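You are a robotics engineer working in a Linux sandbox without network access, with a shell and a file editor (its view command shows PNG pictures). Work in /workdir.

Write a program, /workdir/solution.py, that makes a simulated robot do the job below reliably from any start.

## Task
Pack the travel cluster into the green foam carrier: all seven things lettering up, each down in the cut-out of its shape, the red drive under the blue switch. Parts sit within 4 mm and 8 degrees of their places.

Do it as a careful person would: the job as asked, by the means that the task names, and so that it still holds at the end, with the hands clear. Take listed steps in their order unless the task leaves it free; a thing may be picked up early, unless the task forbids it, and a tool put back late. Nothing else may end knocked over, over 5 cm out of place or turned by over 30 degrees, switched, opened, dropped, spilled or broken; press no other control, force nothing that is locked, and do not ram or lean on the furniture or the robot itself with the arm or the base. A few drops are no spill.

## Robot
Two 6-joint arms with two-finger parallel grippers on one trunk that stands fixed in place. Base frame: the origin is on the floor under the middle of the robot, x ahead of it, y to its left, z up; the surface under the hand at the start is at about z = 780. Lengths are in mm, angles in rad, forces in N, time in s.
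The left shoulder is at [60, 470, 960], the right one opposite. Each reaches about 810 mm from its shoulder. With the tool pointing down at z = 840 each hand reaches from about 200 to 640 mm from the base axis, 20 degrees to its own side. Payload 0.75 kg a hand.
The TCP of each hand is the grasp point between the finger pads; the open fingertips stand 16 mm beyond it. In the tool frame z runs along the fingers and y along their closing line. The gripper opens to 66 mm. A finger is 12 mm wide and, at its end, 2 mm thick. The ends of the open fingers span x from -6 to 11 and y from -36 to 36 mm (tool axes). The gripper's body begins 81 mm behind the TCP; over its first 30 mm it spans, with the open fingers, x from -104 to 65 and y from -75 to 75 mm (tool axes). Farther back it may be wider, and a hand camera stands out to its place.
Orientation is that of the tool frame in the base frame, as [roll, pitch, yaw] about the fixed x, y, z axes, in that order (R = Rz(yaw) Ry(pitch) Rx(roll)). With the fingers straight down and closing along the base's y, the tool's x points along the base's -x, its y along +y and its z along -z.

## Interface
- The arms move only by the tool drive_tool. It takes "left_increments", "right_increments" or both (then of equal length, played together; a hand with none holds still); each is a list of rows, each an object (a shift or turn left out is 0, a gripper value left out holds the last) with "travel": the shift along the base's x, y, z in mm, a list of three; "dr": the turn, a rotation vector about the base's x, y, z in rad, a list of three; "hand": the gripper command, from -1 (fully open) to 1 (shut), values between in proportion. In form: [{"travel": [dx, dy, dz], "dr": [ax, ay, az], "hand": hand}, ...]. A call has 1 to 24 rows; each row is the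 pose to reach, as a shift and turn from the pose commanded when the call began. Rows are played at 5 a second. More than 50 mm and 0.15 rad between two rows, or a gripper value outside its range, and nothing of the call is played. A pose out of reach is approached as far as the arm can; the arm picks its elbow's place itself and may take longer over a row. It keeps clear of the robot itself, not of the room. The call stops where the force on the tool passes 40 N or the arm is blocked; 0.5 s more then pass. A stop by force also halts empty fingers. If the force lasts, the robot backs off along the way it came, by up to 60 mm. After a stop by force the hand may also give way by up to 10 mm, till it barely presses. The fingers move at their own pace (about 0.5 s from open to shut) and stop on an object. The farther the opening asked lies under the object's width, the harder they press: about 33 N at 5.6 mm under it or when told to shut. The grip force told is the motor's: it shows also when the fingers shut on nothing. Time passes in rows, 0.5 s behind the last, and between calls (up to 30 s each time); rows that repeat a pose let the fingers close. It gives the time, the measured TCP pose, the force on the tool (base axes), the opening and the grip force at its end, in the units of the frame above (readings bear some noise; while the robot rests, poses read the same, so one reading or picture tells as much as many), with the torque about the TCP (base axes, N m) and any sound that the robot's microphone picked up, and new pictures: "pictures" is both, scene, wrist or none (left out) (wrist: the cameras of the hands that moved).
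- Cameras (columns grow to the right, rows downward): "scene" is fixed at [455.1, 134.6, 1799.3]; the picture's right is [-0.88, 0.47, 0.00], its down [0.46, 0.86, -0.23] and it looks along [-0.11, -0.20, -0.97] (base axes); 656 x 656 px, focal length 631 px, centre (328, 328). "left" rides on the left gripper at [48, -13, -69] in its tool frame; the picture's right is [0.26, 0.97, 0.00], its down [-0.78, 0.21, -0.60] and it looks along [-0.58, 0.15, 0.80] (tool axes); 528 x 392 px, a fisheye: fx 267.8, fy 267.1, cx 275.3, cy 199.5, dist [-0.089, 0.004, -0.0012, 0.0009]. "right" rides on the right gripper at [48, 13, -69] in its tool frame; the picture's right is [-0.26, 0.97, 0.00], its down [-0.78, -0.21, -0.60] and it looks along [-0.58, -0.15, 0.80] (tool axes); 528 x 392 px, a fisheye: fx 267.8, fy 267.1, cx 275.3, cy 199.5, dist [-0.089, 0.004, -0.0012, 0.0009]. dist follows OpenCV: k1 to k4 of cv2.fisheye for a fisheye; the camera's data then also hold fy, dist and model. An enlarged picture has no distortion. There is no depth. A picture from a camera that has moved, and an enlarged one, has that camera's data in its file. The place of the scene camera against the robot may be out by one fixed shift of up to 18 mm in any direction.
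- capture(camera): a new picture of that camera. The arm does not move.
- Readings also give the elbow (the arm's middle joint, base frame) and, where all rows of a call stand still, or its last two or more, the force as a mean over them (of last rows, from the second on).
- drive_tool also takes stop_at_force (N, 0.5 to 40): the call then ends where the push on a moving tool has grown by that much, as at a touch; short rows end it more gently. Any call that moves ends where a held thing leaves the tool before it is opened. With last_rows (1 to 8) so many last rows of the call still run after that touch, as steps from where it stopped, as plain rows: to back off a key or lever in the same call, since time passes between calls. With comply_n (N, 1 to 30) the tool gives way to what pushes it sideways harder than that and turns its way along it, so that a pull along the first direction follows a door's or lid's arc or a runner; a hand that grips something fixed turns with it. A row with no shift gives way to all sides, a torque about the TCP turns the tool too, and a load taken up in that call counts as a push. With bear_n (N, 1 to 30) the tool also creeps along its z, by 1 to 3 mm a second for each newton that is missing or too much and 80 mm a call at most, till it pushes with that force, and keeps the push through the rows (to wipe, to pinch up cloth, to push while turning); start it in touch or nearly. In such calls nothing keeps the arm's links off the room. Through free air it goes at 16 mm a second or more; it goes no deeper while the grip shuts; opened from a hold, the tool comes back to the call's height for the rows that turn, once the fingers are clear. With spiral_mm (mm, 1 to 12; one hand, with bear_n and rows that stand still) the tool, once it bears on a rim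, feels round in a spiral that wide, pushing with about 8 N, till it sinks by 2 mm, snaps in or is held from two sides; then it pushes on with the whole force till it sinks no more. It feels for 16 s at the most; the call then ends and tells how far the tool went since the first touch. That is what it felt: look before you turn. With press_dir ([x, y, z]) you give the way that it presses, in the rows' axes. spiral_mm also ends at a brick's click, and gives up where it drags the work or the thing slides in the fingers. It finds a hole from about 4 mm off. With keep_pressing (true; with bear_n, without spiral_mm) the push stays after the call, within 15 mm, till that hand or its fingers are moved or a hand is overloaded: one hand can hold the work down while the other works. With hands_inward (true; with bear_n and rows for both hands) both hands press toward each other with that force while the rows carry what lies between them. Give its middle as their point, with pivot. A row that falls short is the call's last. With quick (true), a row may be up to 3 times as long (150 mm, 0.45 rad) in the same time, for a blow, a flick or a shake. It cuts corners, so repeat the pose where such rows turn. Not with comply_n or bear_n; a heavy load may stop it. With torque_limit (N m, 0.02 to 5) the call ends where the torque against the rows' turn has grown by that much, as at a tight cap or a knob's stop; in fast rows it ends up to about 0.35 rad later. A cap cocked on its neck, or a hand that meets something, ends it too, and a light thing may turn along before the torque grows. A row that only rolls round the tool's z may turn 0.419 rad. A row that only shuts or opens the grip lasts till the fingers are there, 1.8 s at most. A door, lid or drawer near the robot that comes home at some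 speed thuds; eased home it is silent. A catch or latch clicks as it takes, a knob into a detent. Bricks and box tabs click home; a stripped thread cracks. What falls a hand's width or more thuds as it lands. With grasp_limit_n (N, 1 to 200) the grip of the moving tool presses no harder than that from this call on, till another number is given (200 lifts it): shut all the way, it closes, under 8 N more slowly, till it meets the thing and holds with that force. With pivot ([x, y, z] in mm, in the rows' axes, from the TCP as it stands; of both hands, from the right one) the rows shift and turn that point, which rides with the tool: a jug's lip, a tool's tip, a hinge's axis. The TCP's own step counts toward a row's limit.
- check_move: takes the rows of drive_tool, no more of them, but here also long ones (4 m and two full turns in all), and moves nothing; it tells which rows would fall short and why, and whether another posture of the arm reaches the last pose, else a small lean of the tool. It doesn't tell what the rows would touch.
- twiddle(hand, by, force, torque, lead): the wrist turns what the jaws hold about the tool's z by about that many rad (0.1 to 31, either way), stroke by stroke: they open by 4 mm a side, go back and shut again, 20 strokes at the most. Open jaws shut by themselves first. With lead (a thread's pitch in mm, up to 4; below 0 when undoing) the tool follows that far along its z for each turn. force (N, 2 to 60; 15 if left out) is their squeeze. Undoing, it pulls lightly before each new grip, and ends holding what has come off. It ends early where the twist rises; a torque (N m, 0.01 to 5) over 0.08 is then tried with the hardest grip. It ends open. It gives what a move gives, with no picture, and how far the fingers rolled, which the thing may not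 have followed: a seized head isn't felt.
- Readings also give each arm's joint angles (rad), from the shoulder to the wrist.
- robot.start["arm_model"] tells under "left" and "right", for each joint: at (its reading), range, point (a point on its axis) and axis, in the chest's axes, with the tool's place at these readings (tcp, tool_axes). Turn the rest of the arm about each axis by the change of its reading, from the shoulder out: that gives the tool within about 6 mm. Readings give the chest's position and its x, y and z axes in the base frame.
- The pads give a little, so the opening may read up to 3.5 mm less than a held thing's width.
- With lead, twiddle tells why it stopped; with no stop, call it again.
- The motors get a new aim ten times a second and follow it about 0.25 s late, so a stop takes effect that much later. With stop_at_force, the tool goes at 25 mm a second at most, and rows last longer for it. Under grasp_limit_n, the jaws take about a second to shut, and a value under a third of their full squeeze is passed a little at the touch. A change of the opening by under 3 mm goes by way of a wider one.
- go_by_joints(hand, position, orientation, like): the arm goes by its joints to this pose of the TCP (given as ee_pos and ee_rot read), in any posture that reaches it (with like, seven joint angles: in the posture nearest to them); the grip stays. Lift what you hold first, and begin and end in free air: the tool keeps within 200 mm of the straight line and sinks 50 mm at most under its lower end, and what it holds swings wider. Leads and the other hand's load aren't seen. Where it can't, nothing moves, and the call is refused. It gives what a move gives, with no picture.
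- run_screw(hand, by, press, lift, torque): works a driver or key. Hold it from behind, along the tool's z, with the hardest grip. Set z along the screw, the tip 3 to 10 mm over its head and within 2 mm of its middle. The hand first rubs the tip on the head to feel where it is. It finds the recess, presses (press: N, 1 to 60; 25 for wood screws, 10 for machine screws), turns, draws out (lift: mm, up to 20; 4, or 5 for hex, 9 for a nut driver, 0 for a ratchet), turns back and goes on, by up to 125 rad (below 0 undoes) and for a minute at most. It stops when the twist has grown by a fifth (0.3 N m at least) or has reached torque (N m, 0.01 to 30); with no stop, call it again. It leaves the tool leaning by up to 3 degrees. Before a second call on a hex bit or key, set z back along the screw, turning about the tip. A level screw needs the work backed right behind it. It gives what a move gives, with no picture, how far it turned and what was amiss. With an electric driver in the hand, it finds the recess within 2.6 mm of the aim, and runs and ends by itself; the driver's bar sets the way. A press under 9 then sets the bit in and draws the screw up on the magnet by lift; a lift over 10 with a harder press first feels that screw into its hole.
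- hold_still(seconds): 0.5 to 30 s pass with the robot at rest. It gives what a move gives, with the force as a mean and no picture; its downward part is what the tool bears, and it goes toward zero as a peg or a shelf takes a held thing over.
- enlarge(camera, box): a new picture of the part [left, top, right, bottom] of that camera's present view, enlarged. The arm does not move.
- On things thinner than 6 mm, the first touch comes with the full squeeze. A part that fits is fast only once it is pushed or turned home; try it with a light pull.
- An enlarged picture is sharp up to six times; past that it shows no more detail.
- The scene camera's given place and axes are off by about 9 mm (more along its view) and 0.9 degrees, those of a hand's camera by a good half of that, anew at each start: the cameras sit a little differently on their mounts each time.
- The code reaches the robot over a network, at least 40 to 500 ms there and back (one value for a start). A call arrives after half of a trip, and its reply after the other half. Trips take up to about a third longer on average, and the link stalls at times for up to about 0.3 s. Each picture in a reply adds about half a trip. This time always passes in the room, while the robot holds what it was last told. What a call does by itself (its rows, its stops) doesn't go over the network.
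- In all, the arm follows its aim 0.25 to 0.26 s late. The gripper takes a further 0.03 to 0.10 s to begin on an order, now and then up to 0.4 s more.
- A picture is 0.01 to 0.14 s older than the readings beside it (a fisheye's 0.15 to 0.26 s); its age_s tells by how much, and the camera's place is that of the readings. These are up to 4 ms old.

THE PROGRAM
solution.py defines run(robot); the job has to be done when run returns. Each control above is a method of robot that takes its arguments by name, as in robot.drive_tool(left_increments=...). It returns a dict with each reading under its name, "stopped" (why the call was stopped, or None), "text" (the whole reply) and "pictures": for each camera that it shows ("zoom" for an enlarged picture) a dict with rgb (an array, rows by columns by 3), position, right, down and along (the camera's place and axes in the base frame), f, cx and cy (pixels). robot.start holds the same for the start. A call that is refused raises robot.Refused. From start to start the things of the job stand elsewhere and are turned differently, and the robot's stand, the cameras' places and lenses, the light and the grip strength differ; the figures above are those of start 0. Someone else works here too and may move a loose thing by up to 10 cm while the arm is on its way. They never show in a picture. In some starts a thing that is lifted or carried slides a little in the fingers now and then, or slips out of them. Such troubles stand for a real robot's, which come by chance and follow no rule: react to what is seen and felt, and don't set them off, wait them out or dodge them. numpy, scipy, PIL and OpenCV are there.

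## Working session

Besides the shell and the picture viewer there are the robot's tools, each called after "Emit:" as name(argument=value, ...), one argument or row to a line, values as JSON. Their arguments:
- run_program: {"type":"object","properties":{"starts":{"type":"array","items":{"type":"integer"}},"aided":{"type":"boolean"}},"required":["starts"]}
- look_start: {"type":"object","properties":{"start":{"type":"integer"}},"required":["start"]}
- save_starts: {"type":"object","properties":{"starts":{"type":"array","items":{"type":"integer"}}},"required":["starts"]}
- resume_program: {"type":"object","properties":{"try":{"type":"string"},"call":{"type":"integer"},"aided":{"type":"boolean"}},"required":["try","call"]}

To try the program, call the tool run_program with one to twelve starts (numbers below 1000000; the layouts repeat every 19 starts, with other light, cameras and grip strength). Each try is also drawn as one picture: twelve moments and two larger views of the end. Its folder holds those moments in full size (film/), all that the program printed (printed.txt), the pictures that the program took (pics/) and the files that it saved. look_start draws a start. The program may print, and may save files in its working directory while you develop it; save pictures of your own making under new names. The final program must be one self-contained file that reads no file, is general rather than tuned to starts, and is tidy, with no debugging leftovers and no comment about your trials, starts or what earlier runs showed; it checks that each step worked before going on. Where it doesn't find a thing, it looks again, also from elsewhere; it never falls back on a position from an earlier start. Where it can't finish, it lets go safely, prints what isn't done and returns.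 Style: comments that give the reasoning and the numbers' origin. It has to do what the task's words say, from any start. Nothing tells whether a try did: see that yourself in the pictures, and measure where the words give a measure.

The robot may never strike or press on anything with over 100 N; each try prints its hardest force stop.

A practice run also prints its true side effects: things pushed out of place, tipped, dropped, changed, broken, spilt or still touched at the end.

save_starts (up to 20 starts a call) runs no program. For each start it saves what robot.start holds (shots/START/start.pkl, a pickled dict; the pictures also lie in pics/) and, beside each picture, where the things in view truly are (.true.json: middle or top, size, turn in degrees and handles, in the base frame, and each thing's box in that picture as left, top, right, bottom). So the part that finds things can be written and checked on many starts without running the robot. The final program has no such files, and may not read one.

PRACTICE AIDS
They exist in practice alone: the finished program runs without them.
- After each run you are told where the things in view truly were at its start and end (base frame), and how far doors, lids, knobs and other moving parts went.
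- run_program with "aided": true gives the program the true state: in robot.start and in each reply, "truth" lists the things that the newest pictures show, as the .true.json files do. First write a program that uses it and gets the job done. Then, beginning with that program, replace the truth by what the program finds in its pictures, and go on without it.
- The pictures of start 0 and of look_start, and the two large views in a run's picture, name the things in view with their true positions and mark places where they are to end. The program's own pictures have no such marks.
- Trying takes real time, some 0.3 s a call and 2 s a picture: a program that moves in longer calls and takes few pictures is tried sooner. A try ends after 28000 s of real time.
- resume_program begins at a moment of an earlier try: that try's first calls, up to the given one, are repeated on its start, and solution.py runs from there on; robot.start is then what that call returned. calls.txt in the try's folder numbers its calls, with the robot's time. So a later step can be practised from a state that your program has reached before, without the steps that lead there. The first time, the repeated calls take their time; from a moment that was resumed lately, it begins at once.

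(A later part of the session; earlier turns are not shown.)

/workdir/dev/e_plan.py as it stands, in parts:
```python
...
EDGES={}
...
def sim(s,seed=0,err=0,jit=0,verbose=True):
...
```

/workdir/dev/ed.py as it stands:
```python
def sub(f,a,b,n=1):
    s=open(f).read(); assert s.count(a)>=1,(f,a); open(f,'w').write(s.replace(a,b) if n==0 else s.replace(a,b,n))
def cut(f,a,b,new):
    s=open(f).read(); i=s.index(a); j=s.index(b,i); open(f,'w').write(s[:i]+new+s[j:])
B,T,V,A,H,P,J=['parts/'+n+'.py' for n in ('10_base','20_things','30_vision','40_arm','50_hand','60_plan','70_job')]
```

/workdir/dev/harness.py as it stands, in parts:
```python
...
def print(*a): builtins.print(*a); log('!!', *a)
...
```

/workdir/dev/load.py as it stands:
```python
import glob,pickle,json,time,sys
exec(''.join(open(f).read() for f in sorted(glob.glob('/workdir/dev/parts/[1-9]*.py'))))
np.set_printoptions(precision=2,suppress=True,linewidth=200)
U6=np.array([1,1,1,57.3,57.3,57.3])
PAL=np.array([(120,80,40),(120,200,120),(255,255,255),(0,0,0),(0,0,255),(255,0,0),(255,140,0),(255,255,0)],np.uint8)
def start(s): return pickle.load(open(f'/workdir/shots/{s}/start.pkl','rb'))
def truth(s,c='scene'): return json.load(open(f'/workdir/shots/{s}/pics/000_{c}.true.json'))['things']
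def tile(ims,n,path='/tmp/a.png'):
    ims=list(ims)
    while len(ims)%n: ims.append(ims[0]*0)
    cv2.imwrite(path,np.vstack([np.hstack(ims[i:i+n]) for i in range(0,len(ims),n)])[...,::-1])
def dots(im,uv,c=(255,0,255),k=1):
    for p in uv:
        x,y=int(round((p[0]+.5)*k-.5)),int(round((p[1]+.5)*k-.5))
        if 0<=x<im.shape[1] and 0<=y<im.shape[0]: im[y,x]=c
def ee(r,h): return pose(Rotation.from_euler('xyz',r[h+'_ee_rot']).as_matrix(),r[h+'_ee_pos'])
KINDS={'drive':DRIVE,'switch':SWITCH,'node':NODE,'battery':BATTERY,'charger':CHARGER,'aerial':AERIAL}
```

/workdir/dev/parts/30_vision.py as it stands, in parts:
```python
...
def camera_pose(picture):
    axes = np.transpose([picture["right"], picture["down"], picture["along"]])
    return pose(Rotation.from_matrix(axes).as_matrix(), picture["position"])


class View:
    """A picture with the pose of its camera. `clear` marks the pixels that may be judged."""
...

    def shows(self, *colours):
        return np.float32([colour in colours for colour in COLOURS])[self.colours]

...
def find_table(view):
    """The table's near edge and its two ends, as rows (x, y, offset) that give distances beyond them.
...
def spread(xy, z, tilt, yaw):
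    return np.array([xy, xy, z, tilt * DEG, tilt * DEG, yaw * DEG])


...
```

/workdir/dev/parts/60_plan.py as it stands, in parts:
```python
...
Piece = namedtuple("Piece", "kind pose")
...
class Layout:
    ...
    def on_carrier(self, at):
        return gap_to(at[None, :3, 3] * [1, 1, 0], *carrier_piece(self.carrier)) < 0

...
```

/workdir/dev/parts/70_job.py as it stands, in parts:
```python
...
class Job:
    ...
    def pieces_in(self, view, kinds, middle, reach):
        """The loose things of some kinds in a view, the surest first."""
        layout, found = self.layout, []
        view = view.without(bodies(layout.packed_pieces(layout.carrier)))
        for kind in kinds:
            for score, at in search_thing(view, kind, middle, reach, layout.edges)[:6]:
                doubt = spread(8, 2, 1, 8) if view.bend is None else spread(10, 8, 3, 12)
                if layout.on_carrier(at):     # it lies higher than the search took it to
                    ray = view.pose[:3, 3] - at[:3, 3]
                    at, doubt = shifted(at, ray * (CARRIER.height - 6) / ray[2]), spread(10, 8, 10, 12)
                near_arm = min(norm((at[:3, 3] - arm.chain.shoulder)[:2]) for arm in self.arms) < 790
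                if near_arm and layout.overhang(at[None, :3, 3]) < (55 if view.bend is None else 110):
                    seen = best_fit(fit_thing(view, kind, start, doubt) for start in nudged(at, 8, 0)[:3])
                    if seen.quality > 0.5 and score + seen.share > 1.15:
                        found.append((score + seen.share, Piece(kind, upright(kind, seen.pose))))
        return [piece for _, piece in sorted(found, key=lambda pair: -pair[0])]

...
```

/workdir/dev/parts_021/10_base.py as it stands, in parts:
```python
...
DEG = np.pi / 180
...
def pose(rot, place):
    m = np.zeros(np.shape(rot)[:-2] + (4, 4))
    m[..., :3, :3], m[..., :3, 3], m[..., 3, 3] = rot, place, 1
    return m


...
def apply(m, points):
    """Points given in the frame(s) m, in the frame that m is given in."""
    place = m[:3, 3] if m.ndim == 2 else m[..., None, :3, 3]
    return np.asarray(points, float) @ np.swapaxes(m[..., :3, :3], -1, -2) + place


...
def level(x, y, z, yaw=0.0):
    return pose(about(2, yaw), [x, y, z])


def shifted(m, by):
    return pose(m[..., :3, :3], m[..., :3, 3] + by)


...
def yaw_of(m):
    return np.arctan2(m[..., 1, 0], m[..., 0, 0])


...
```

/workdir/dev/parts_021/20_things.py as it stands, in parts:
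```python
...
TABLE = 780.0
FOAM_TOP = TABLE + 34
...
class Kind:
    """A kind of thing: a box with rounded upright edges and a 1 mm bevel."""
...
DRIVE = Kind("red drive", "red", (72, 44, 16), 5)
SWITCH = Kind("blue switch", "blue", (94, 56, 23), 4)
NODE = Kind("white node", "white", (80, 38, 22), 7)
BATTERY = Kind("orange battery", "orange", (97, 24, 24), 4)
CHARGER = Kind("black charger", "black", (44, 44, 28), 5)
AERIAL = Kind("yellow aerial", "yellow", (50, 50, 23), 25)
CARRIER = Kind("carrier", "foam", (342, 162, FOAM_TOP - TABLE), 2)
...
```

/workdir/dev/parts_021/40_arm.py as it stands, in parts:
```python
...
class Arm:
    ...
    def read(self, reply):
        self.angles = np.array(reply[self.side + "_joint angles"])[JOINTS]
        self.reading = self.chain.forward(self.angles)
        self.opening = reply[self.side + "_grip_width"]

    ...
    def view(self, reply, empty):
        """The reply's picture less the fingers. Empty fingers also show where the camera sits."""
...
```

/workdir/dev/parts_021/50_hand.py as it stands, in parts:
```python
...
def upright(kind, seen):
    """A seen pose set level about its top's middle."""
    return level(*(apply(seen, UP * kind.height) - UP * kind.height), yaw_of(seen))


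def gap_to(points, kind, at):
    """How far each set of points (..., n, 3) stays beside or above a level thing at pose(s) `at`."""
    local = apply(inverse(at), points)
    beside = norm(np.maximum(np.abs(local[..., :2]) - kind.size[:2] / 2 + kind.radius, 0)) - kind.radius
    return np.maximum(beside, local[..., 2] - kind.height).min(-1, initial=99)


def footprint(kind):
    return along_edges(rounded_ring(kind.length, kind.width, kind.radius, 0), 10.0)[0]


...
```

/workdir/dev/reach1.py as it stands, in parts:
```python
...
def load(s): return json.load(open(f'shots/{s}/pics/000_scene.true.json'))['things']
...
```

Emit:
run_program(
  starts=[92,85,86,87,88,89,90,93],
)

```text
start 92: the program ran to its end; ended at 500 s after 252 calls; force stops 0; side effects: none; picture: runs/022_start92/film.png
truly, at the start (base frame, mm): green foam carrier middle [520.0, 30.0, 797.0], turned 31.0 degrees; red pocket drive middle [283.0, -223.0, 788.0], turned -131.0 degrees; blue pocket switch middle [525.0, 275.0, 791.0], turned -53.0 degrees; white slim node middle [267.0, 105.0, 791.0], turned -92.0 degrees; white slim node middle [339.0, -379.0, 791.0], turned 21.0 degrees; orange battery middle [371.0, -216.0, 792.0], turned 74.0 degrees; black charger middle [592.0, -198.0, 794.0], turned 135.0 degrees; yellow puck aerial middle [454.0, -410.0, 791.0], turned -40.0 degrees; foam wedge middle [556.0, -363.0, 789.0], turned -90.0 degrees
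truly, at the end (base frame, mm): green foam carrier middle [521.0, 32.0, 797.0], turned 24.0 degrees; blue pocket switch middle [529.0, 60.0, 813.0], turned 24.0 degrees; white slim node middle [401.0, -22.0, 814.0], turned -66.0 degrees; white slim node middle [457.0, 2.0, 814.0], turned 114.0 degrees; orange battery middle [560.0, -6.0, 813.0], turned 25.0 degrees; black charger middle [646.0, 45.0, 811.0], turned 114.0 degrees; yellow puck aerial middle [618.0, 110.0, 813.0], turned 180.0 degrees
truly, parts that move: charge level button slides from 0 (shut) to 1 (open) mm: -0 at the start, -0 to -0 on the way, -0 at the end; node 1 cooling fan turns from 0 (shut) to 360 (open) degrees: -0 at the start, -0 to -0 on the way, -0 at the end
All seven things are packed.

start 85: the program ran to its end; ended at 562 s after 283 calls; force stops 0; side effects: none; picture: runs/022_start85/film.png
truly, at the start (base frame, mm): green foam carrier middle [510.0, 17.0, 797.0], turned -2.0 degrees; red pocket drive middle [520.0, -163.0, 788.0], turned -17.0 degrees; blue pocket switch middle [437.0, 181.0, 791.0], turned 143.0 degrees; white slim node middle [314.0, 230.0, 791.0], turned -149.0 degrees; white slim node middle [413.0, -173.0, 791.0], turned -50.0 degrees; orange battery middle [482.0, -405.0, 792.0], turned 125.0 degrees; black charger middle [308.0, -190.0, 794.0], turned 118.0 degrees; yellow puck aerial middle [435.0, -283.0, 791.0], turned -24.0 degrees
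truly, at the end (base frame, mm): green foam carrier middle [513.0, 9.0, 797.0], turned -3.0 degrees; blue pocket switch middle [534.0, 31.0, 813.0], turned -4.0 degrees; white slim node middle [442.0, 13.0, 814.0], turned -93.0 degrees; white slim node middle [383.0, 16.0, 814.0], turned 87.0 degrees; orange battery middle [531.0, -41.0, 813.0], turned 176.0 degrees; black charger middle [630.0, -34.0, 811.0], turned 87.0 degrees; yellow puck aerial middle [634.0, 35.0, 813.0], turned -101.0 degrees
truly, parts that move: charge level button slides from 0 (shut) to 1 (open) mm: -0 at the start, -0 to -0 on the way, -0 at the end
All seven things are packed.

start 86: the program ran to its end; ended at 546 s after 271 calls; force stops 0; side effects: none; picture: runs/022_start86/film.png
truly, at the start (base frame, mm): green foam carrier middle [376.0, 142.0, 797.0], turned -89.0 degrees; red pocket drive middle [327.0, -323.0, 788.0], turned -176.0 degrees; blue pocket switch middle [464.0, 400.0, 791.0], turned 130.0 degrees; white slim node middle [295.0, 397.0, 791.0], turned -159.0 degrees; white slim node middle [534.0, -39.0, 791.0], turned 55.0 degrees; orange battery middle [449.0, -174.0, 792.0], turned -160.0 degrees; black charger middle [453.0, -333.0, 794.0], turned -163.0 degrees; yellow puck aerial middle [335.0, -151.0, 791.0], turned 143.0 degrees; foam wedge middle [556.0, -213.0, 789.0], turned -90.0 degrees
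truly, at the end (base frame, mm): green foam carrier middle [376.0, 135.0, 797.0], turned -93.0 degrees; blue pocket switch middle [398.0, 113.0, 813.0], turned 87.0 degrees; white slim node middle [379.0, 205.0, 814.0], turned 177.0 degrees; white slim node middle [383.0, 265.0, 814.0], turned -3.0 degrees; orange battery middle [325.0, 119.0, 813.0], turned 88.0 degrees; black charger middle [331.0, 16.0, 811.0], turned -3.0 degrees; yellow puck aerial middle [402.0, 13.0, 813.0], turned 126.0 degrees
truly, parts that move: charge level button slides from 0 (shut) to 1 (open) mm: -0 at the start, -0 to -0 on the way, -0 at the end
All seven things are packed.

start 87: the program ran to its end; ended at 557 s after 308 calls; force stops 0; side effects: none; picture: runs/022_start87/film.png
truly, at the start (base frame, mm): green foam carrier middle [542.0, -63.0, 797.0], turned 7.0 degrees; red pocket drive middle [327.0, -336.0, 788.0], turned -54.0 degrees; blue pocket switch middle [347.0, 127.0, 791.0], turned 18.0 degrees; white slim node middle [540.0, 121.0, 791.0], turned -152.0 degrees; white slim node middle [511.0, -459.0, 791.0], turned -115.0 degrees; orange battery middle [513.0, -336.0, 792.0], turned 135.0 degrees; black charger middle [359.0, -234.0, 794.0], turned -131.0 degrees; yellow puck aerial middle [359.0, -448.0, 791.0], turned 137.0 degrees
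truly, at the end (base frame, mm): green foam carrier middle [549.0, -69.0, 797.0], turned -2.0 degrees; blue pocket switch middle [569.0, -47.0, 813.0], turned -2.0 degrees; white slim node middle [418.0, -66.0, 814.0], turned 88.0 degrees; white slim node middle [477.0, -68.0, 814.0], turned 88.0 degrees; orange battery middle [569.0, -119.0, 813.0], turned 180.0 degrees; black charger middle [669.0, -109.0, 811.0], turned -2.0 degrees; yellow puck aerial middle [670.0, -39.0, 813.0], turned 53.0 degrees
truly, parts that move: charge level button slides from 0 (shut) to 1 (open) mm: -0 at the start, -0 to -0 on the way, -0 at the end
the blue switch lies elsewhere than was planned for
All seven things are packed.

start 88: the program ran to its end; ended at 687 s after 331 calls; force stops 0; side effects: none; picture: runs/022_start88/film.png
truly, at the start (base frame, mm): green foam carrier middle [600.0, 121.0, 797.0], turned -179.0 degrees; red pocket drive middle [414.0, -35.0, 788.0], turned -61.0 degrees; blue pocket switch middle [527.0, 273.0, 791.0], turned 171.0 degrees; white slim node middle [436.0, 283.0, 791.0], turned 91.0 degrees; white slim node middle [445.0, -154.0, 791.0], turned -22.0 degrees; orange battery middle [431.0, -383.0, 792.0], turned 68.0 degrees; black charger middle [502.0, -69.0, 794.0], turned 97.0 degrees; yellow puck aerial middle [615.0, -81.0, 791.0], turned 40.0 degrees; foam wedge middle [656.0, -313.0, 789.0], turned -90.0 degrees
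truly, at the end (base frame, mm): green foam carrier middle [610.0, 120.0, 797.0], turned -171.0 degrees; blue pocket switch middle [592.0, 94.0, 813.0], turned -171.0 degrees; white slim node middle [678.0, 132.0, 814.0], turned 99.0 degrees; white slim node middle [738.0, 142.0, 814.0], turned -81.0 degrees; orange battery middle [583.0, 166.0, 813.0], turned -172.0 degrees; black charger middle [486.0, 137.0, 811.0], turned 99.0 degrees; yellow puck aerial middle [496.0, 66.0, 813.0], turned 81.0 degrees
truly, parts that move: charge level button slides from 0 (shut) to 1 (open) mm: -0 at the start, -0 to -0 on the way, -0 at the end
All seven things are packed.

start 89: the program ran to its end; ended at 395 s after 229 calls; force stops 0; side effects: none; picture: runs/022_start89/film.png
truly, at the start (base frame, mm): green foam carrier middle [415.0, 55.0, 797.0], turned -90.0 degrees; red pocket drive middle [354.0, -271.0, 788.0], turned 109.0 degrees; blue pocket switch middle [382.0, 300.0, 791.0], turned 34.0 degrees; white slim node middle [280.0, 279.0, 791.0], turned -73.0 degrees; white slim node middle [623.0, 62.0, 791.0], turned 90.0 degrees; orange battery middle [554.0, -189.0, 792.0], turned 65.0 degrees; black charger middle [449.0, -315.0, 794.0], turned -148.0 degrees; yellow puck aerial middle [376.0, -409.0, 791.0], turned -14.0 degrees
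truly, at the end (base frame, mm): green foam carrier middle [416.0, 53.0, 797.0], turned -90.0 degrees; blue pocket switch middle [439.0, 33.0, 813.0], turned 90.0 degrees; white slim node middle [417.0, 124.0, 814.0], turned -180.0 degrees; white slim node middle [416.0, 186.0, 814.0], turned 0.0 degrees; orange battery middle [366.0, 34.0, 813.0], turned 90.0 degrees; black charger middle [378.0, -67.0, 811.0], turned -90.0 degrees; yellow puck aerial middle [449.0, -67.0, 813.0], turned 3.0 degrees
truly, parts that move: charge level button slides from 0 (shut) to 1 (open) mm: -0 at the start, -0 to -0 on the way, -0 at the end
All seven things are packed.

start 90: the program ran to its end; ended at 621 s after 323 calls; force stops 0; side effects: none; picture: runs/022_start90/film.png
truly, at the start (base frame, mm): green foam carrier middle [562.0, 0.0, 797.0], turned 123.0 degrees; red pocket drive middle [334.0, -266.0, 788.0], turned 98.0 degrees; blue pocket switch middle [570.0, 268.0, 791.0], turned 7.0 degrees; white slim node middle [439.0, 251.0, 791.0], turned -165.0 degrees; white slim node middle [518.0, -447.0, 791.0], turned -16.0 degrees; orange battery middle [416.0, -273.0, 792.0], turned 72.0 degrees; black charger middle [346.0, -359.0, 794.0], turned 83.0 degrees; yellow puck aerial middle [422.0, -379.0, 791.0], turned 159.0 degrees
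truly, at the end (base frame, mm): green foam carrier middle [543.0, -19.0, 797.0], turned 117.0 degrees; blue pocket switch middle [513.0, -12.0, 813.0], turned 118.0 degrees; white slim node middle [574.0, -81.0, 814.0], turned 27.0 degrees; white slim node middle [602.0, -134.0, 814.0], turned 27.0 degrees; orange battery middle [576.0, 23.0, 813.0], turned -63.0 degrees; black charger middle [519.0, 105.0, 811.0], turned -63.0 degrees; yellow puck aerial middle [456.0, 72.0, 813.0], turned 134.0 degrees
truly, parts that move: charge level button slides from 0 (shut) to 1 (open) mm: -0 at the start, -0 to -0 on the way, -0 at the end
the carrier has not followed the hand
the white node is no longer where it was
the right arm was stopped: stopped in row 3 (right hand): the held thing left the tool; the commanded pose is now the measured one
the left arm was stopped: stopped in row 9 (left hand): the held thing left the tool; the commanded pose is now the measured one
All seven things are packed.

start 93: the program ran to its end; ended at 618 s after 321 calls; force stops 0; side effects: none; picture: runs/022_start93/film.png
truly, at the start (base frame, mm): green foam carrier middle [572.0, 125.0, 797.0], turned 3.0 degrees; red pocket drive middle [378.0, -22.0, 788.0], turned -180.0 degrees; blue pocket switch middle [560.0, 397.0, 791.0], turned -106.0 degrees; white slim node middle [452.0, 397.0, 791.0], turned 25.0 degrees; white slim node middle [621.0, -96.0, 791.0], turned 116.0 degrees; orange battery middle [460.0, -149.0, 792.0], turned -127.0 degrees; black charger middle [555.0, -315.0, 794.0], turned 120.0 degrees; yellow puck aerial middle [429.0, -241.0, 791.0], turned 7.0 degrees; foam wedge middle [606.0, -213.0, 789.0], turned -90.0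 degrees
truly, at the end (base frame, mm): green foam carrier middle [582.0, 141.0, 797.0], turned 4.0 degrees; blue pocket switch middle [602.0, 166.0, 813.0], turned -176.0 degrees; white slim node middle [451.0, 132.0, 814.0], turned -86.0 degrees; white slim node middle [513.0, 136.0, 814.0], turned 94.0 degrees; orange battery middle [605.0, 94.0, 813.0], turned -176.0 degrees; black charger middle [704.0, 113.0, 811.0], turned -175.0 degrees; yellow puck aerial middle [699.0, 184.0, 813.0], turned 75.0 degrees
truly, parts that move: charge level button slides from 0 (shut) to 1 (open) mm: -0 at the start, -0 to -0 on the way, -0 at the end; node 1 cooling fan turns from 0 (shut) to 360 (open) degrees: -0 at the start, -0 to -0 on the way, -0 at the end
All seven things are packed.
```

```bash
cd /workdir; grep -E "^==|^!!|inserted False|^  survey" runs/022_start90/log.txt | cut -c1-330; for s in 92 85 86 87 88 89 93; do echo "--- $s"; grep -E "^==|^!!|inserted False" runs/022_start$s/log.txt | grep -v "== pack" | cut -c1-150; done
```

```text
  survey carrier [562.   -4.3] 122.2 [('switch', 576.0, 263.0, 779.0, 5), ('charger', 338.0, -359.0, 780.0, -7), ('node', 444.0, 249.0, 780.0, 13), ('node', 508.0, -451.0, 780.0, 163), ('battery', 409.0, -275.0, 780.0, 70), ('drive', 326.0, -268.0, 779.0, 94), ('aerial', 414.0, -381.0, 780.0, 4)] clutter 562 packed 0
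== relay orange battery from [ 409.2 -274.9  779.8] to [ 498. -336.] right lean -0 t=47 cpu=7 mem=504
  survey carrier [562.   -4.3] 122.2 [('switch', 576.0, 263.0, 779.0, 5), ('node', 444.0, 249.0, 780.0, 13), ('charger', 338.0, -359.0, 780.0, -7), ('node', 508.0, -451.0, 780.0, 163), ('drive', 327.0, -268.0, 780.0, 95), ('aerial', 414.0, -381.0, 780.0, 4), ('battery', 498.0, -336.0, 780.0, 23)] clutter 559 packed 0
== drag carrier [-120. -120.  -15.] left lean -20 t=93 cpu=13 mem=505
!! the carrier has not followed the hand
  survey carrier [ 466.3 -121.5] 115.6 [('switch', 576.0, 263.0, 779.0, 5), ('node', 444.0, 249.0, 780.0, 13), ('charger', 338.0, -359.0, 780.0, -7), ('node', 508.0, -451.0, 780.0, 163), ('drive', 326.0, -268.0, 780.0, 94), ('aerial', 414.0, -381.0, 780.0, 5), ('battery', 498.0, -336.0, 780.0, 23)] clutter 554 packed 0
== pack white node from [ 507.9 -451.4  779.8] right lean -0 t=146 cpu=16 mem=505
!! the white node is no longer where it was
  survey carrier [ 466.3 -121.5] 115.6 [('switch', 576.0, 263.0, 779.0, 5), ('node', 444.0, 249.0, 780.0, 13), ('charger', 338.0, -359.0, 780.0, -7), ('drive', 327.0, -267.0, 780.0, 94), ('node', 433.0, -494.0, 780.0, 167), ('aerial', 414.0, -381.0, 780.0, 3), ('battery', 498.0, -336.0, 780.0, 23)] clutter 551 packed 0
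== pack red drive from [ 326.8 -267.4  779.7] right lean -0 t=177 cpu=20 mem=505
  survey carrier [ 466.1 -121.7] 115.6 [('switch', 576.0, 263.0, 779.0, 5), ('node', 444.0, 249.0, 780.0, 13), ('charger', 338.0, -359.0, 780.0, -7), ('node', 433.0, -494.0, 780.0, 167), ('aerial', 414.0, -381.0, 780.0, 4), ('battery', 498.0, -336.0, 780.0, 23)] clutter 553 packed 1
== pack yellow aerial from [ 413.6 -381.1  779.8] right lean -0 t=241 cpu=25 mem=506
!! the right arm was stopped: stopped in row 3 (right hand): the held thing left the tool; the commanded pose is now the measured one
  survey carrier [ 466.1 -121.6] 115.6 [('switch', 576.0, 263.0, 779.0, 5), ('node', 444.0, 249.0, 780.0, 13), ('charger', 338.0, -359.0, 780.0, 82), ('aerial', 411.0, -381.0, 780.0, 5), ('node', 433.0, -494.0, 780.0, 167), ('battery', 498.0, -336.0, 780.0, 23)] clutter 560 packed 1
== pack yellow aerial from [ 411.  -380.7  779.8] right lean -10 t=267 cpu=28 mem=509
  survey carrier [ 466.  -121.8] 115.6 [('switch', 576.0, 263.0, 779.0, 5), ('node', 444.0, 249.0, 780.0, 13), ('charger', 338.0, -359.0, 780.0, -7), ('node', 433.0, -494.0, 780.0, 167), ('battery', 498.0, -336.0, 780.0, 23)] clutter 557 packed 2
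== pack white node from [ 433.4 -494.1  779.9] right lean 10 t=343 cpu=33 mem=509
  survey carrier [ 466.7 -121.6] 115.9 [('switch', 576.0, 263.0, 779.0, 5), ('charger', 338.0, -359.0, 780.0, -7), ('node', 444.0, 249.0, 780.0, 13), ('battery', 498.0, -336.0, 780.0, 23)] clutter 554 packed 3
== pack black charger from [ 337.6 -359.   779.8] right lean -20 t=420 cpu=38 mem=509
  survey carrier [ 466.7 -121.6] 115.9 [('switch', 576.0, 263.0, 779.0, 5), ('node', 444.0, 249.0, 780.0, 13), ('battery', 498.0, -336.0, 780.0, 23)] clutter 560 packed 4
== drag carrier [-60. 140. -30.] right lean -0 t=513 cpu=42 mem=509
  survey carrier [417.6  17.2] 82.0 [('switch', 576.0, 263.0, 779.0, 5), ('node', 444.0, 249.0, 780.0, 13), ('battery', 498.0, -336.0, 780.0, 23)] clutter 552 packed 4
== pack blue switch from [575.9 262.9 779.3] left lean -0 t=562 cpu=44 mem=509
  survey carrier [417.6  17.4] 81.9 [('node', 444.0, 249.0, 780.0, 13), ('battery', 498.0, -336.0, 780.0, 23)] clutter 552 packed 5
== pack orange battery from [ 498. -336.  780.] right lean -26 t=634 cpu=47 mem=509
  survey carrier [417.8  17.4] 81.9 [('node', 444.0, 249.0, 780.0, 13)] clutter 557 packed 6
== pack white node from [444.4 249.1 779.8] left lean -26 t=714 cpu=51 mem=509
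!! the left arm was stopped: stopped in row 9 (left hand): the held thing left the tool; the commanded pose is now the measured one
  survey carrier [417.7  17.4] 81.9 [('node', 437.0, 250.0, 780.0, 9)] clutter 555 packed 6
== pack white node from [437.3 250.1 779.8] left lean -26 t=742 cpu=53 mem=509
  survey carrier [417.8  17.2] 81.9 [] clutter 553 packed 7
== drag carrier [144.2 -21.5  40.3] left lean -33 t=826 cpu=55 mem=509
  survey carrier [542.5 -22.3] 116.1 [] clutter 554 packed 7
!! All seven things are packed.
--- 92
== drag carrier [-80. -60. -30.] right lean 10 t=128 cpu=13 mem=657
== drag carrier [84.1 62.2 28.3] right lean -33 t=689 cpu=40 mem=672
!! All seven things are packed.
--- 85
== relay red drive from [ 519.5 -164.4  778.8] to [ 514. -320.] right lean -0 t=213 cpu=14 mem=211
== drag carrier [ -60. -120.  -30.] right lean -26 t=258 cpu=18 mem=212
== relay blue switch from [434.4 180.8 778.7] to [290. 112.] left lean -0 t=623 cpu=29 mem=212
== drag carrier [ 61.6 118.6  30.6] right lean -33 t=744 cpu=32 mem=212
!! All seven things are packed.
--- 86
== relay white node from [535.6 -38.2 779.7] to [274. -96.] right lean -20 t=199 cpu=12 mem=246
== drag carrier [-20. -60.   0.] left lean -0 t=326 cpu=18 mem=248
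== drag carrier [25.2 63.7 -0.8] left lean -0 t=704 cpu=30 mem=250
!! All seven things are packed.
--- 87
== drag carrier [-40. -80. -45.] right lean -20 t=196 cpu=14 mem=410
== relay blue switch from [349.8 128.3 778.6] to [354.  96.] left lean -0 t=552 cpu=28 mem=410
!! the blue switch lies elsewhere than was planned for
== relay blue switch from [452.5 130.6 761.4] to [418.  80.] left lean -0 t=604 cpu=31 mem=410
== drag carrier [52.8 73.3 37.8] right lean -20 t=721 cpu=34 mem=410
!! All seven things are packed.
--- 88
== relay red drive from [412.3 -38.3 779.4] to [418. -48.] right lean -0 t=38 cpu=6 mem=196
== relay black charger from [501.5 -70.6 779.9] to [386.  16.] right lean -10 t=238 cpu=17 mem=210
== relay orange battery from [ 431.5 -386.3  779.7] to [370. -32.] right lean -0 t=363 cpu=23 mem=210
== drag carrier [-60.   0.  45.] left lean -10 t=488 cpu=29 mem=210
== relay white node from [ 444.8 -156.2  779.8] to [402. -80.] right lean -0 t=702 cpu=36 mem=210
== drag carrier [ 72.6  -1.6 -33.8] left lean -20 t=836 cpu=39 mem=210
!! All seven things are packed.
--- 89
== drag white node [-40.2  91.6   0. ] left lean -38 t=41 cpu=4 mem=184
!! All seven things are packed.
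--- 93
== drag white node [-90.   79.4   0. ] right lean -30 t=36 cpu=4 mem=177
== drag white node [-70.1 -38.5   0. ] right lean -30 t=72 cpu=7 mem=177
== drag carrier [-80. 100.   0.] left lean -20 t=336 cpu=25 mem=330
== relay orange battery from [ 461.1 -152.3  779.6] to [338. -16.] right lean -0 t=451 cpu=31 mem=330
== relay yellow aerial from [ 431.  -245.3  779.8] to [354. -48.] right lean -0 t=559 cpu=37 mem=330
== relay black charger from [ 558.2 -318.2  780.1] to [370. -80.] right lean -0 t=666 cpu=41 mem=353
== drag carrier [ 80.8 -96.7  -1.7] left lean -20 t=775 cpu=44 mem=353
!! All seven things are packed.
```

View /workdir/runs/022_start90/film.png

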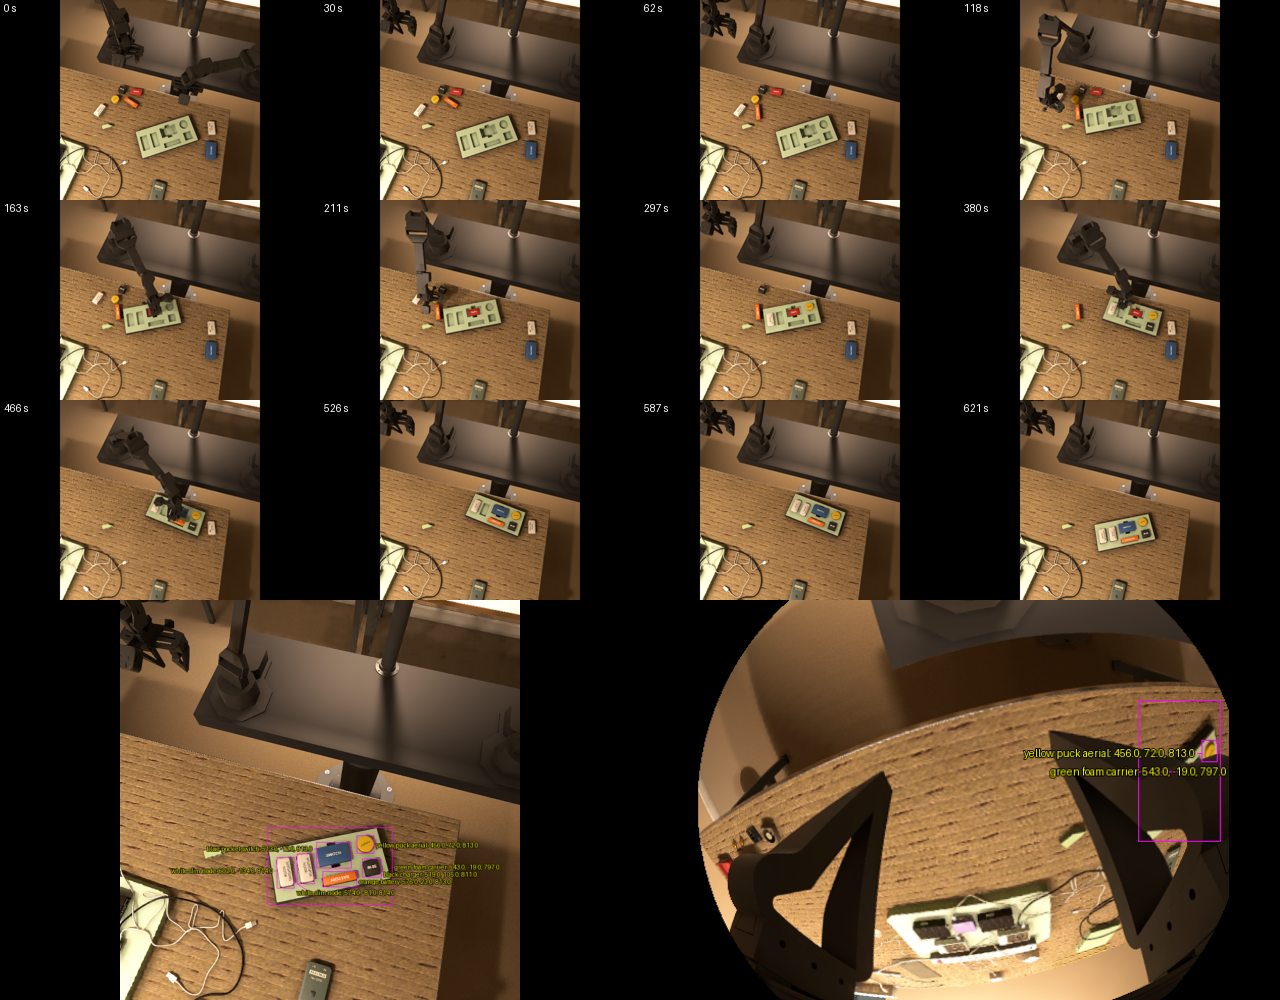

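```bash
cd /workdir; grep -n -B6 -A32 "blue switch lies elsewhere" runs/022_start87/log.txt | cut -c1-210; grep -n -A12 "== pack white node from \[ 507.9" runs/022_start90/log.txt | cut -c1-200
```

```text
321-      #89 S blue switch at [356.7  93.6 779.2] yaw 91.1 tilt 0.3 moved [ 0.6 -1.2 -0.8 -0.   0.3  1.1] q 1.00 223 n1
322-  survey carrier [ 489.  -136.4] -31.0 [('switch', 354.0, 96.0, 780.0, 90)] clutter 406 packed 6
323-== pack blue switch from [354.  96. 780.] right lean -20 t=587 cpu=29 mem=410
324-    go right [354.   63.9 878.8] miss [ 2.6  6.1 16.3  2.5 -1.1 -0.2] open 65.9 
325-      #90 W blue switch at [359.4 106.1 765.2] yaw 89.4 tilt 0.4 moved [ 10.1  -5.4 -14.8   0.1  -0.4  -0.6] q 0.19 36 n3
326-      #90 W blue switch at [452.  130.8 761.4] yaw 105.0 tilt 1.3 moved [ -7.7 -13.3 -18.6   1.1  -0.8  -2.9] q 0.86 126 n2
327:!! the blue switch lies elsewhere than was planned for
328-    go right [ 224.1 -517.1 1116. ] miss [ -3.9  -4.1 -15.7  -1.1  -2.3  -0.2] open 65.9 
329-      #91 S carrier at [ 489.  -136.4  812.8] yaw -31.0 tilt 0.6 moved [-0.   0.  -1.2  0.3 -0.5  0. ] q 0.99 693 n1
330-      #91 S blue switch at [436.3 131.3 779.2] yaw 104.6 tilt 0.8 moved [ 0.6 -0.9 -0.8 -0.7  0.2  2.6] q 0.87 195 n1
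331-  survey carrier [ 489.  -136.4] -31.0 [('switch', 453.0, 131.0, 761.0, 105)] clutter 402 packed 6
332-== relay blue switch from [452.5 130.6 761.4] to [418.  80.] left lean -0 t=604 cpu=31 mem=410
333-    go left [451.5 134.7 872. ] miss [ 4.8 -6.2 16.9 -1.6 -1.9  0.4] open 65.9 
334-      #92 W blue switch at [435.6 134.3 781.4] yaw 104.5 tilt 1.0 moved [ 7.9 15.5 20.  -0.8 -0.7 -0.6] q 0.96 215 n1
335-    go left [434.3 138.  836.4] miss [ 0.2  0.5 -3.1 -0.1  0.  -0.2] open 65.9 
336-      #93 W blue switch at [435.6 133.2 782.4] yaw 104.5 tilt 1.1 moved [-0.8 -0.1  1.  -0.9 -0.6  0.1] q 1.00 224 n1
337-    go left [434.2 136.9 811.4] miss [ 1.3 -1.5  1.1 -0.   0.1 -0.1] open 65.9 
338-    go left [433.1 138.5 831.8] miss [ 3.7 -2.5  5.7 -0.5 -0.7 -0.1] open 55.5 
339-      #94 W blue switch at [431.2 134.9 800.1] yaw 104.5 tilt 1.1 moved [-0.3  0.8  0.5 -0.8 -0.5  0. ] q 1.00 189 n1
340-    go left [420.7  86.  832.4] miss [-0.8  1.2  0.3  0.6 -0.8  0.2] open 55.5 
341-    go left [420.7  86.  803.4] miss [-0.3  0.7 -7.6  0.5 -0.1 -0.4] open 55.5 T
342-    go left [421.7  86.  856. ] miss [-1.2  2.7 -2.8  0.1  0.1 -0.1] open 65.9 
343-    go left [ 224.3  516.9 1116. ] miss [-0.9  2.4 -9.   1.4 -1.8 -0.3] open 65.9 
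344-      #95 S carrier at [ 489.  -136.4  812.8] yaw -31.0 tilt 0.6 moved [ 0.  -0.  -1.2  0.4 -0.5  0. ] q 0.99 693 n1
345-      #95 S blue switch at [418.   78.5 779. ] yaw 68.6 tilt 0.8 moved [ 0.5  0.2 -1.   0.8  0.2  2.6] q 1.00 222 n1
346-  survey carrier [ 489.  -136.4] -31.0 [('switch', 418.0, 80.0, 780.0, 68)] clutter 404 packed 6
347-== pack blue switch from [418.  80. 780.] right lean -26 t=637 cpu=32 mem=410
348-    go right [402.7  43.2 875.1] miss [ 4.   2.2 15.8  1.7 -0.9 -0.2] open 65.9 
349-      #96 W blue switch at [420.2  75.6 780.5] yaw 67.2 tilt 0.4 moved [-3.3 -3.7  0.5 -0.3 -0.2 -0.3] q 1.00 195 n1
350-    go right [412.9  58.6 831.6] miss [-0.4  1.7  3.2  0.3 -0.2  0.1] open 65.9 
351-      #97 W blue switch at [421.   75.6 781.4] yaw 67.3 tilt 0.6 moved [ 0.5 -0.8  1.  -0.6 -0.   0. ] q 1.00 195 n1
352-    go right [418.1  69.3 809.2] miss [-1.3  0.3 -0.5 -0.  -0.   0.2] open 65.9 
353-    go right [420.2  69.9 832. ] miss [-0.4  1.   2.7  0.5  0.1 -0.2] open 55.5 
354-      #98 W blue switch at [422.9  74.  800.9] yaw 67.2 tilt 1.3 moved [-0.7 -1.4 -0.  -0.4  0.3 -0.2] q 0.97 158 n1
355-  -- insert corner [ 1 -1]
356-    go right [ 511.9 -123.9  892.2] miss [-1.8 -2.3 -3.6  3.  -0.1  0.7] open 55.5 
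357-      #99 W carrier at [ 486.6 -140.9  807.7] yaw -31.5 tilt 0.9 moved [ 0.3 -5.1 -6.3 -0.9  0.2 -0.6] q 0.98 267 n1
358-   rel [-3.2  9.  59.4  6.4  3.2 -0.1] gap [ 4.6 10.4] depth -53.7 held [ 3.3 -0.1  7.4] err [-3.1  0.1 -0.8] 1.4
359-    go right [ 510.6 -127.7  859.2] miss [ 2.1  1.9  9.5  0.9 -0.5 -0. ] open 55.5 
70:== pack white node from [ 507.9 -451.4  779.8] right lean -0 t=146 cpu=16 mem=505
71-    go right [ 503.8 -450.2  882.8] miss [ 5.   0.8  5.3 -0.  -2.3  0.3] open 54.0 
72-      #14 W white node at [ 518.1 -449.5  780.5] yaw 161.7 tilt 1.3 moved [-9.3 -4.7  0.7  1.2 -0.6 -1.6] q 1.00 149 n1
73-    go right [ 514.5 -447.8  834.4] miss [ 1.1 -0.4 -0.3 -0.  -0.5  0.1] open 54.0 
74-      #15 W white node at [ 510.8 -446.7  780.5] yaw 161.6 tilt 0.0 moved [ 8.   0.1  0.  -0.   0.  -0. ] q 0.01 1 n3
75-!! the white node is no longer where it was
76-    go right [ 514.  -447.8  878.4] miss [-1.4  0.4 -0.4  0.1 -0.  -0. ] open 61.9 
77-    go right [ 224.2 -517.  1116. ] miss [-1.9 -2.3 -6.6  0.5 -2.7 -0.1] open 65.9 
78-      #16 S carrier at [ 466.3 -121.5  814.9] yaw 115.6 tilt 0.5 moved [-0.  -0.   0.9  0.5  0.  -0. ] q 0.99 598 n1
79-      #16 S red drive at [ 326.8 -267.4  779.7] yaw 94.1 tilt 0.0 moved [-1.5 -0.1 -0.3  0.  -0.  -1.9] q 0.95 159 n1
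80-      #16 S red drive at [ 483.8 -319.4  779.9] yaw -0.9 tilt 0.1 moved [-2.7  1.6 -0.1 -0.   0.1 -0.9] q 0.23 39 n3
81-      #16 S blue switch at [575.8 262.9 779.4] yaw 5.1 tilt 0.3 moved [ 0.3 -0.2 -0.6  0.1  0.2 -0.9] q 0.97 216 n1
82-      #16 S white node at [444.3 249.1 779.8] yaw 13.2 tilt 0.1 moved [-0.3  1.7 -0.2  0.   0.1  1.2] q 1.00 176 n1
```

```bash
cd /workdir/dev; cat > /tmp/e.py <<'E'
exec(open('/workdir/dev/ed.py').read())
sub(J,'''                    ray = view.pose[:3, 3] - at[:3, 3]
                    at, doubt = shifted(at, ray * (CARRIER.height - 6) / ray[2]), spread(10, 8, 10, 12)
''','''                    at, doubt = view.at_height(at, FOAM_TOP - 6), spread(10, 8, 10, 12)
''')
sub(J,'''                        found.append((score + seen.share, Piece(kind, upright(kind, seen.pose))))
''','''                        at = upright(kind, seen.pose)     # at a picture's rim, its distance may be 20 mm out
                        at = at if layout.on_carrier(at) else view.at_height(at, TABLE)
                        found.append((score + seen.share, Piece(kind, at)))
''')
sub(V,'''    def shows(self, *colours):''','''    def at_height(self, at, z):
        """A pose shifted along the line of sight to a height."""
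        ray = self.pose[:3, 3] - at[:3, 3]
        return shifted(at, ray * (z - at[2, 3]) / ray[2])

    def shows(self, *colours):''')
E
python3 /tmp/e.py; python3 - <<'E'
exec(open('/workdir/dev/load.py').read())
for k in range(19):
    T=truth(k); r=start(k); p=r['pictures']['scene']; E=find_table(View(p,camera_pose(p)))
    print(k,'L',round(-E[0,2]-E[0,0]*520),'N',round(E[2,2]),' '.join(f"{t['name'].split()[-1][:3]}({t['centre'][0]:.0f},{t['centre'][1]:.0f}"+(f",{t['yaw']:.0f})" if 'carr' in t['name'] else ')') for t in T if 'yaw' in t), 'chest',r['chest position'])
E
```

```text
0 L 412 N 272 car(469,111,-2) dri(340,-190) swi(460,279) nod(304,297) nod(500,-141) bat(467,-384) cha(337,-331) aer(398,-53) wed(556,-313) plu(715,-140) chest [-0.0, -0.0, 960.0]
1 L 424 N 216 car(474,112,10) dri(453,-266) swi(556,319) nod(336,320) nod(407,-62) bat(300,-65) cha(471,-415) aer(533,-108) wed(556,-313) chest [0.1, -0.0, 960.0]
2 L 410 N 250 car(457,110,1) dri(354,-248) swi(481,328) nod(336,308) nod(320,-131) bat(432,-341) cha(457,-49) aer(579,-130) wed(556,-313) chest [0.0, 0.0, 960.0]
3 L 308 N 258 car(415,-45,-90) dri(290,-171) swi(500,222) nod(329,229) nod(530,-295) bat(357,-500) cha(582,-116) aer(373,-371) wed(556,-413) plu(715,-240) chest [-0.0, -0.0, 960.2]
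4 L 438 N 304 car(579,94,67) dri(361,-218) swi(473,386) nod(344,289) nod(580,-171) bat(473,-276) cha(461,-383) aer(371,21) wed(606,-263) sli(670,-315) chest [-0.1, -0.1, 960.1]
5 L 474 N 226 car(489,34,166) dri(434,-290) swi(483,348) nod(421,228) nod(330,-172) bat(262,-135) cha(328,-260) aer(403,-376) wed(556,-263) plu(715,-90) chest [0.1, -0.1, 960.2]
6 L 421 N 259 car(440,234,-179) dri(308,65) swi(443,395) nod(294,404) nod(350,-45) bat(466,69) cha(447,-223) aer(313,-362) wed(556,-263) plu(715,-90) chest [0.0, 0.1, 960.0]
7 L 403 N 245 car(527,67,-34) dri(389,-188) swi(512,312) nod(377,308) nod(554,-194) bat(438,-402) cha(348,-362) aer(305,-187) wed(556,-313) plu(715,-140) chest [0.0, -0.1, 960.0]
8 L 328 N 227 car(469,60,164) dri(404,-173) swi(457,276) nod(348,305) nod(295,-118) bat(351,-373) cha(479,-176) aer(531,-263) chest [-0.5, -0.1, 960.1]
9 L 296 N 231 car(510,17,-2) dri(520,-163) swi(437,181) nod(314,230) nod(413,-173) bat(482,-405) cha(308,-190) aer(435,-283) wed(556,-413) chest [-0.2, -0.1, 960.1]
10 L 506 N 232 car(376,142,-89) dri(327,-323) swi(464,400) nod(295,397) nod(534,-39) bat(449,-174) cha(453,-333) aer(335,-151) wed(556,-213) plu(715,-40) chest [0.1, -0.3, 960.2]
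11 L 254 N 307 car(542,-63,7) dri(327,-336) swi(347,127) nod(540,121) nod(511,-459) bat(513,-336) cha(359,-234) aer(359,-448) wed(606,-363) sli(670,-415) chest [0.1, -0.1, 959.9]
12 L 418 N 359 car(600,121,-179) dri(414,-35) swi(527,273) nod(436,283) nod(445,-154) bat(431,-383) cha(502,-69) aer(615,-81) chest [0.1, -0.0, 960.0]
13 L 393 N 234 car(415,55,-90) dri(354,-271) swi(382,300) nod(280,279) nod(623,62) bat(554,-189) cha(449,-315) aer(376,-409) wed(556,-313) plu(715,-140) chest [-0.1, -0.2, 960.0]
14 L 337 N 291 car(562,0,123) dri(334,-266) swi(570,268) nod(439,251) nod(518,-447) bat(416,-273) cha(346,-359) aer(422,-379) chest [0.0, -0.0, 959.9]
15 L 289 N 209 car(443,-27,-85) dri(302,-321) swi(336,220) nod(284,89) nod(480,-509) bat(473,-288) cha(368,-432) aer(293,-53) wed(556,-413) chest [-0.0, -0.1, 960.1]
16 L 354 N 269 car(520,30,31) dri(283,-223) swi(525,275) nod(267,105) nod(339,-379) bat(371,-216) cha(592,-198) aer(454,-410) wed(556,-363) chest [-0.0, 0.0, 960.1]
17 L 505 N 280 car(572,125,3) dri(378,-22) swi(560,397) nod(452,397) nod(621,-96) bat(460,-149) cha(555,-315) aer(429,-241) wed(606,-213) chest [0.1, 0.0, 960.0]
18 L 302 N 255 car(441,-62,-2) dri(314,-248) swi(444,232) nod(448,114) nod(524,-313) bat(354,-387) cha(601,-310) aer(460,-520) wed(556,-413) chest [0.0, 0.1, 959.8]
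```

```bash
cd /workdir/dev; cat > e_rand.py <<'E'
src=open('/workdir/dev/e_plan.py').read().split("if __name__")[0]
exec(src)
_truth=truth
def gen(seed):
    rng=np.random.default_rng(seed+1000)
    near=rng.choice([243,293,343],p=[.7,.23,.07]); Lf=rng.uniform(250,510)
    while True:
        wed=(near+313,Lf-720); out=[dict(name='wedge',centre=[*wed,0],yaw=-90,size=[50,25,18])]
        ps=[Piece(Kind('w','x',(50,25,18),2),level(*wed,TABLE,np.pi/2))]
        c=level(near+rng.uniform(130,290),Lf-rng.uniform(190,380),TABLE,rng.uniform(-np.pi,np.pi))
        o=apply(c,footprint(CARRIER))
        if o[:,0].min()<near+10 or o[:,1].max()>Lf-20 or o[:,0].max()>near+490: continue
        ps.append(Piece(CARRIER,c)); out.append(dict(name='carrier',centre=c[:3,3],yaw=yaw_of(c)/DEG)); ok=True
        for k,xr,yr in [(SWITCH,(50,290),(50,130)),(NODE,(25,250),(30,330))]+[(k,(20,350),(350,820)) for k in (DRIVE,NODE,BATTERY,CHARGER,AERIAL)]:
            for _ in range(200):
                at=level(near+rng.uniform(*xr),Lf-rng.uniform(*yr),TABLE,rng.uniform(-np.pi,np.pi)); o=apply(at,footprint(k))
                if o[:,0].min()>near+3 and o[:,1].max()<Lf-3 and at[0,3]<630 and min(gap_to(o,*p) for p in ps)>22: break
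            else: ok=False; break
            ps.append(Piece(k,at)); out.append(dict(name=k.name,centre=at[:3,3],yaw=yaw_of(at)/DEG))
        if ok: return out,np.array([[0,1,-Lf],[0,-1,-620],[-1,0,near]])
def rsim(seed,verbose=False):
    global truth
    T,E=gen(seed); truth=lambda s:T; EDGES[0]=E
    print(seed,end=': '); sim(0,seed,2,0,verbose)
if __name__=='__main__':
    for s in eval(sys.argv[1]): rsim(s,len(sys.argv)>2)
E
(timeout 570 python3 e_rand.py "range(0,60)" > /tmp/p1.txt 2>&1 &  timeout 570 python3 e_rand.py "range(60,120)" > /tmp/p2.txt 2>&1; wait); cat /tmp/p1.txt /tmp/p2.txt | wc -l; grep -h BAD /tmp/p1.txt /tmp/p2.txt | sed 's/np.float64//g;s/array//g';  cat /tmp/p1.txt /tmp/p2.txt | grep -E "NOHOME|home\((1|2)| d[3-9]|Error"
```

```text
104
74: 0 BAD d2 r20 56s no:r0>(386,-240) ba:r-10>(562,-320) ae:r0>(466,-272) no:r0>(386,-240) ba:r0>(562,-320) ae:r0>(466,-272) no:r0>(386,-240) ba:r0>(562,-320) no:r0>(386,-240) ba:r0>(562,-320) no:r0>(386,-240) ba:r0>(562,-320) no:r0>(386,-240) no:r0>(386,-240) no:r0>(386,-240) no:r0>(386,-240) no:r0>(386,-240) no:r0>(386,-240) no:r0>(386,-240) no:r0>(386,-256) DRAGr(-80,-160,-30;20) no:r0 ba:r0 ae:r-33 DRAGr(-20,-40,-15;20)
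32: 0 OK  d1 r2 15s NOHOME
34: 0 OK  d2 r7 17s NOHOME
77: 0 OK  d1 r2 9s NOHOME
84: 0 OK  d3 r5 14s home(1.0)
86: 0 OK  d1 r3 14s NOHOME
101: 0 OK  d1 r2 9s NOHOME
107: 0 OK  d4 r6 15s NOHOME
```

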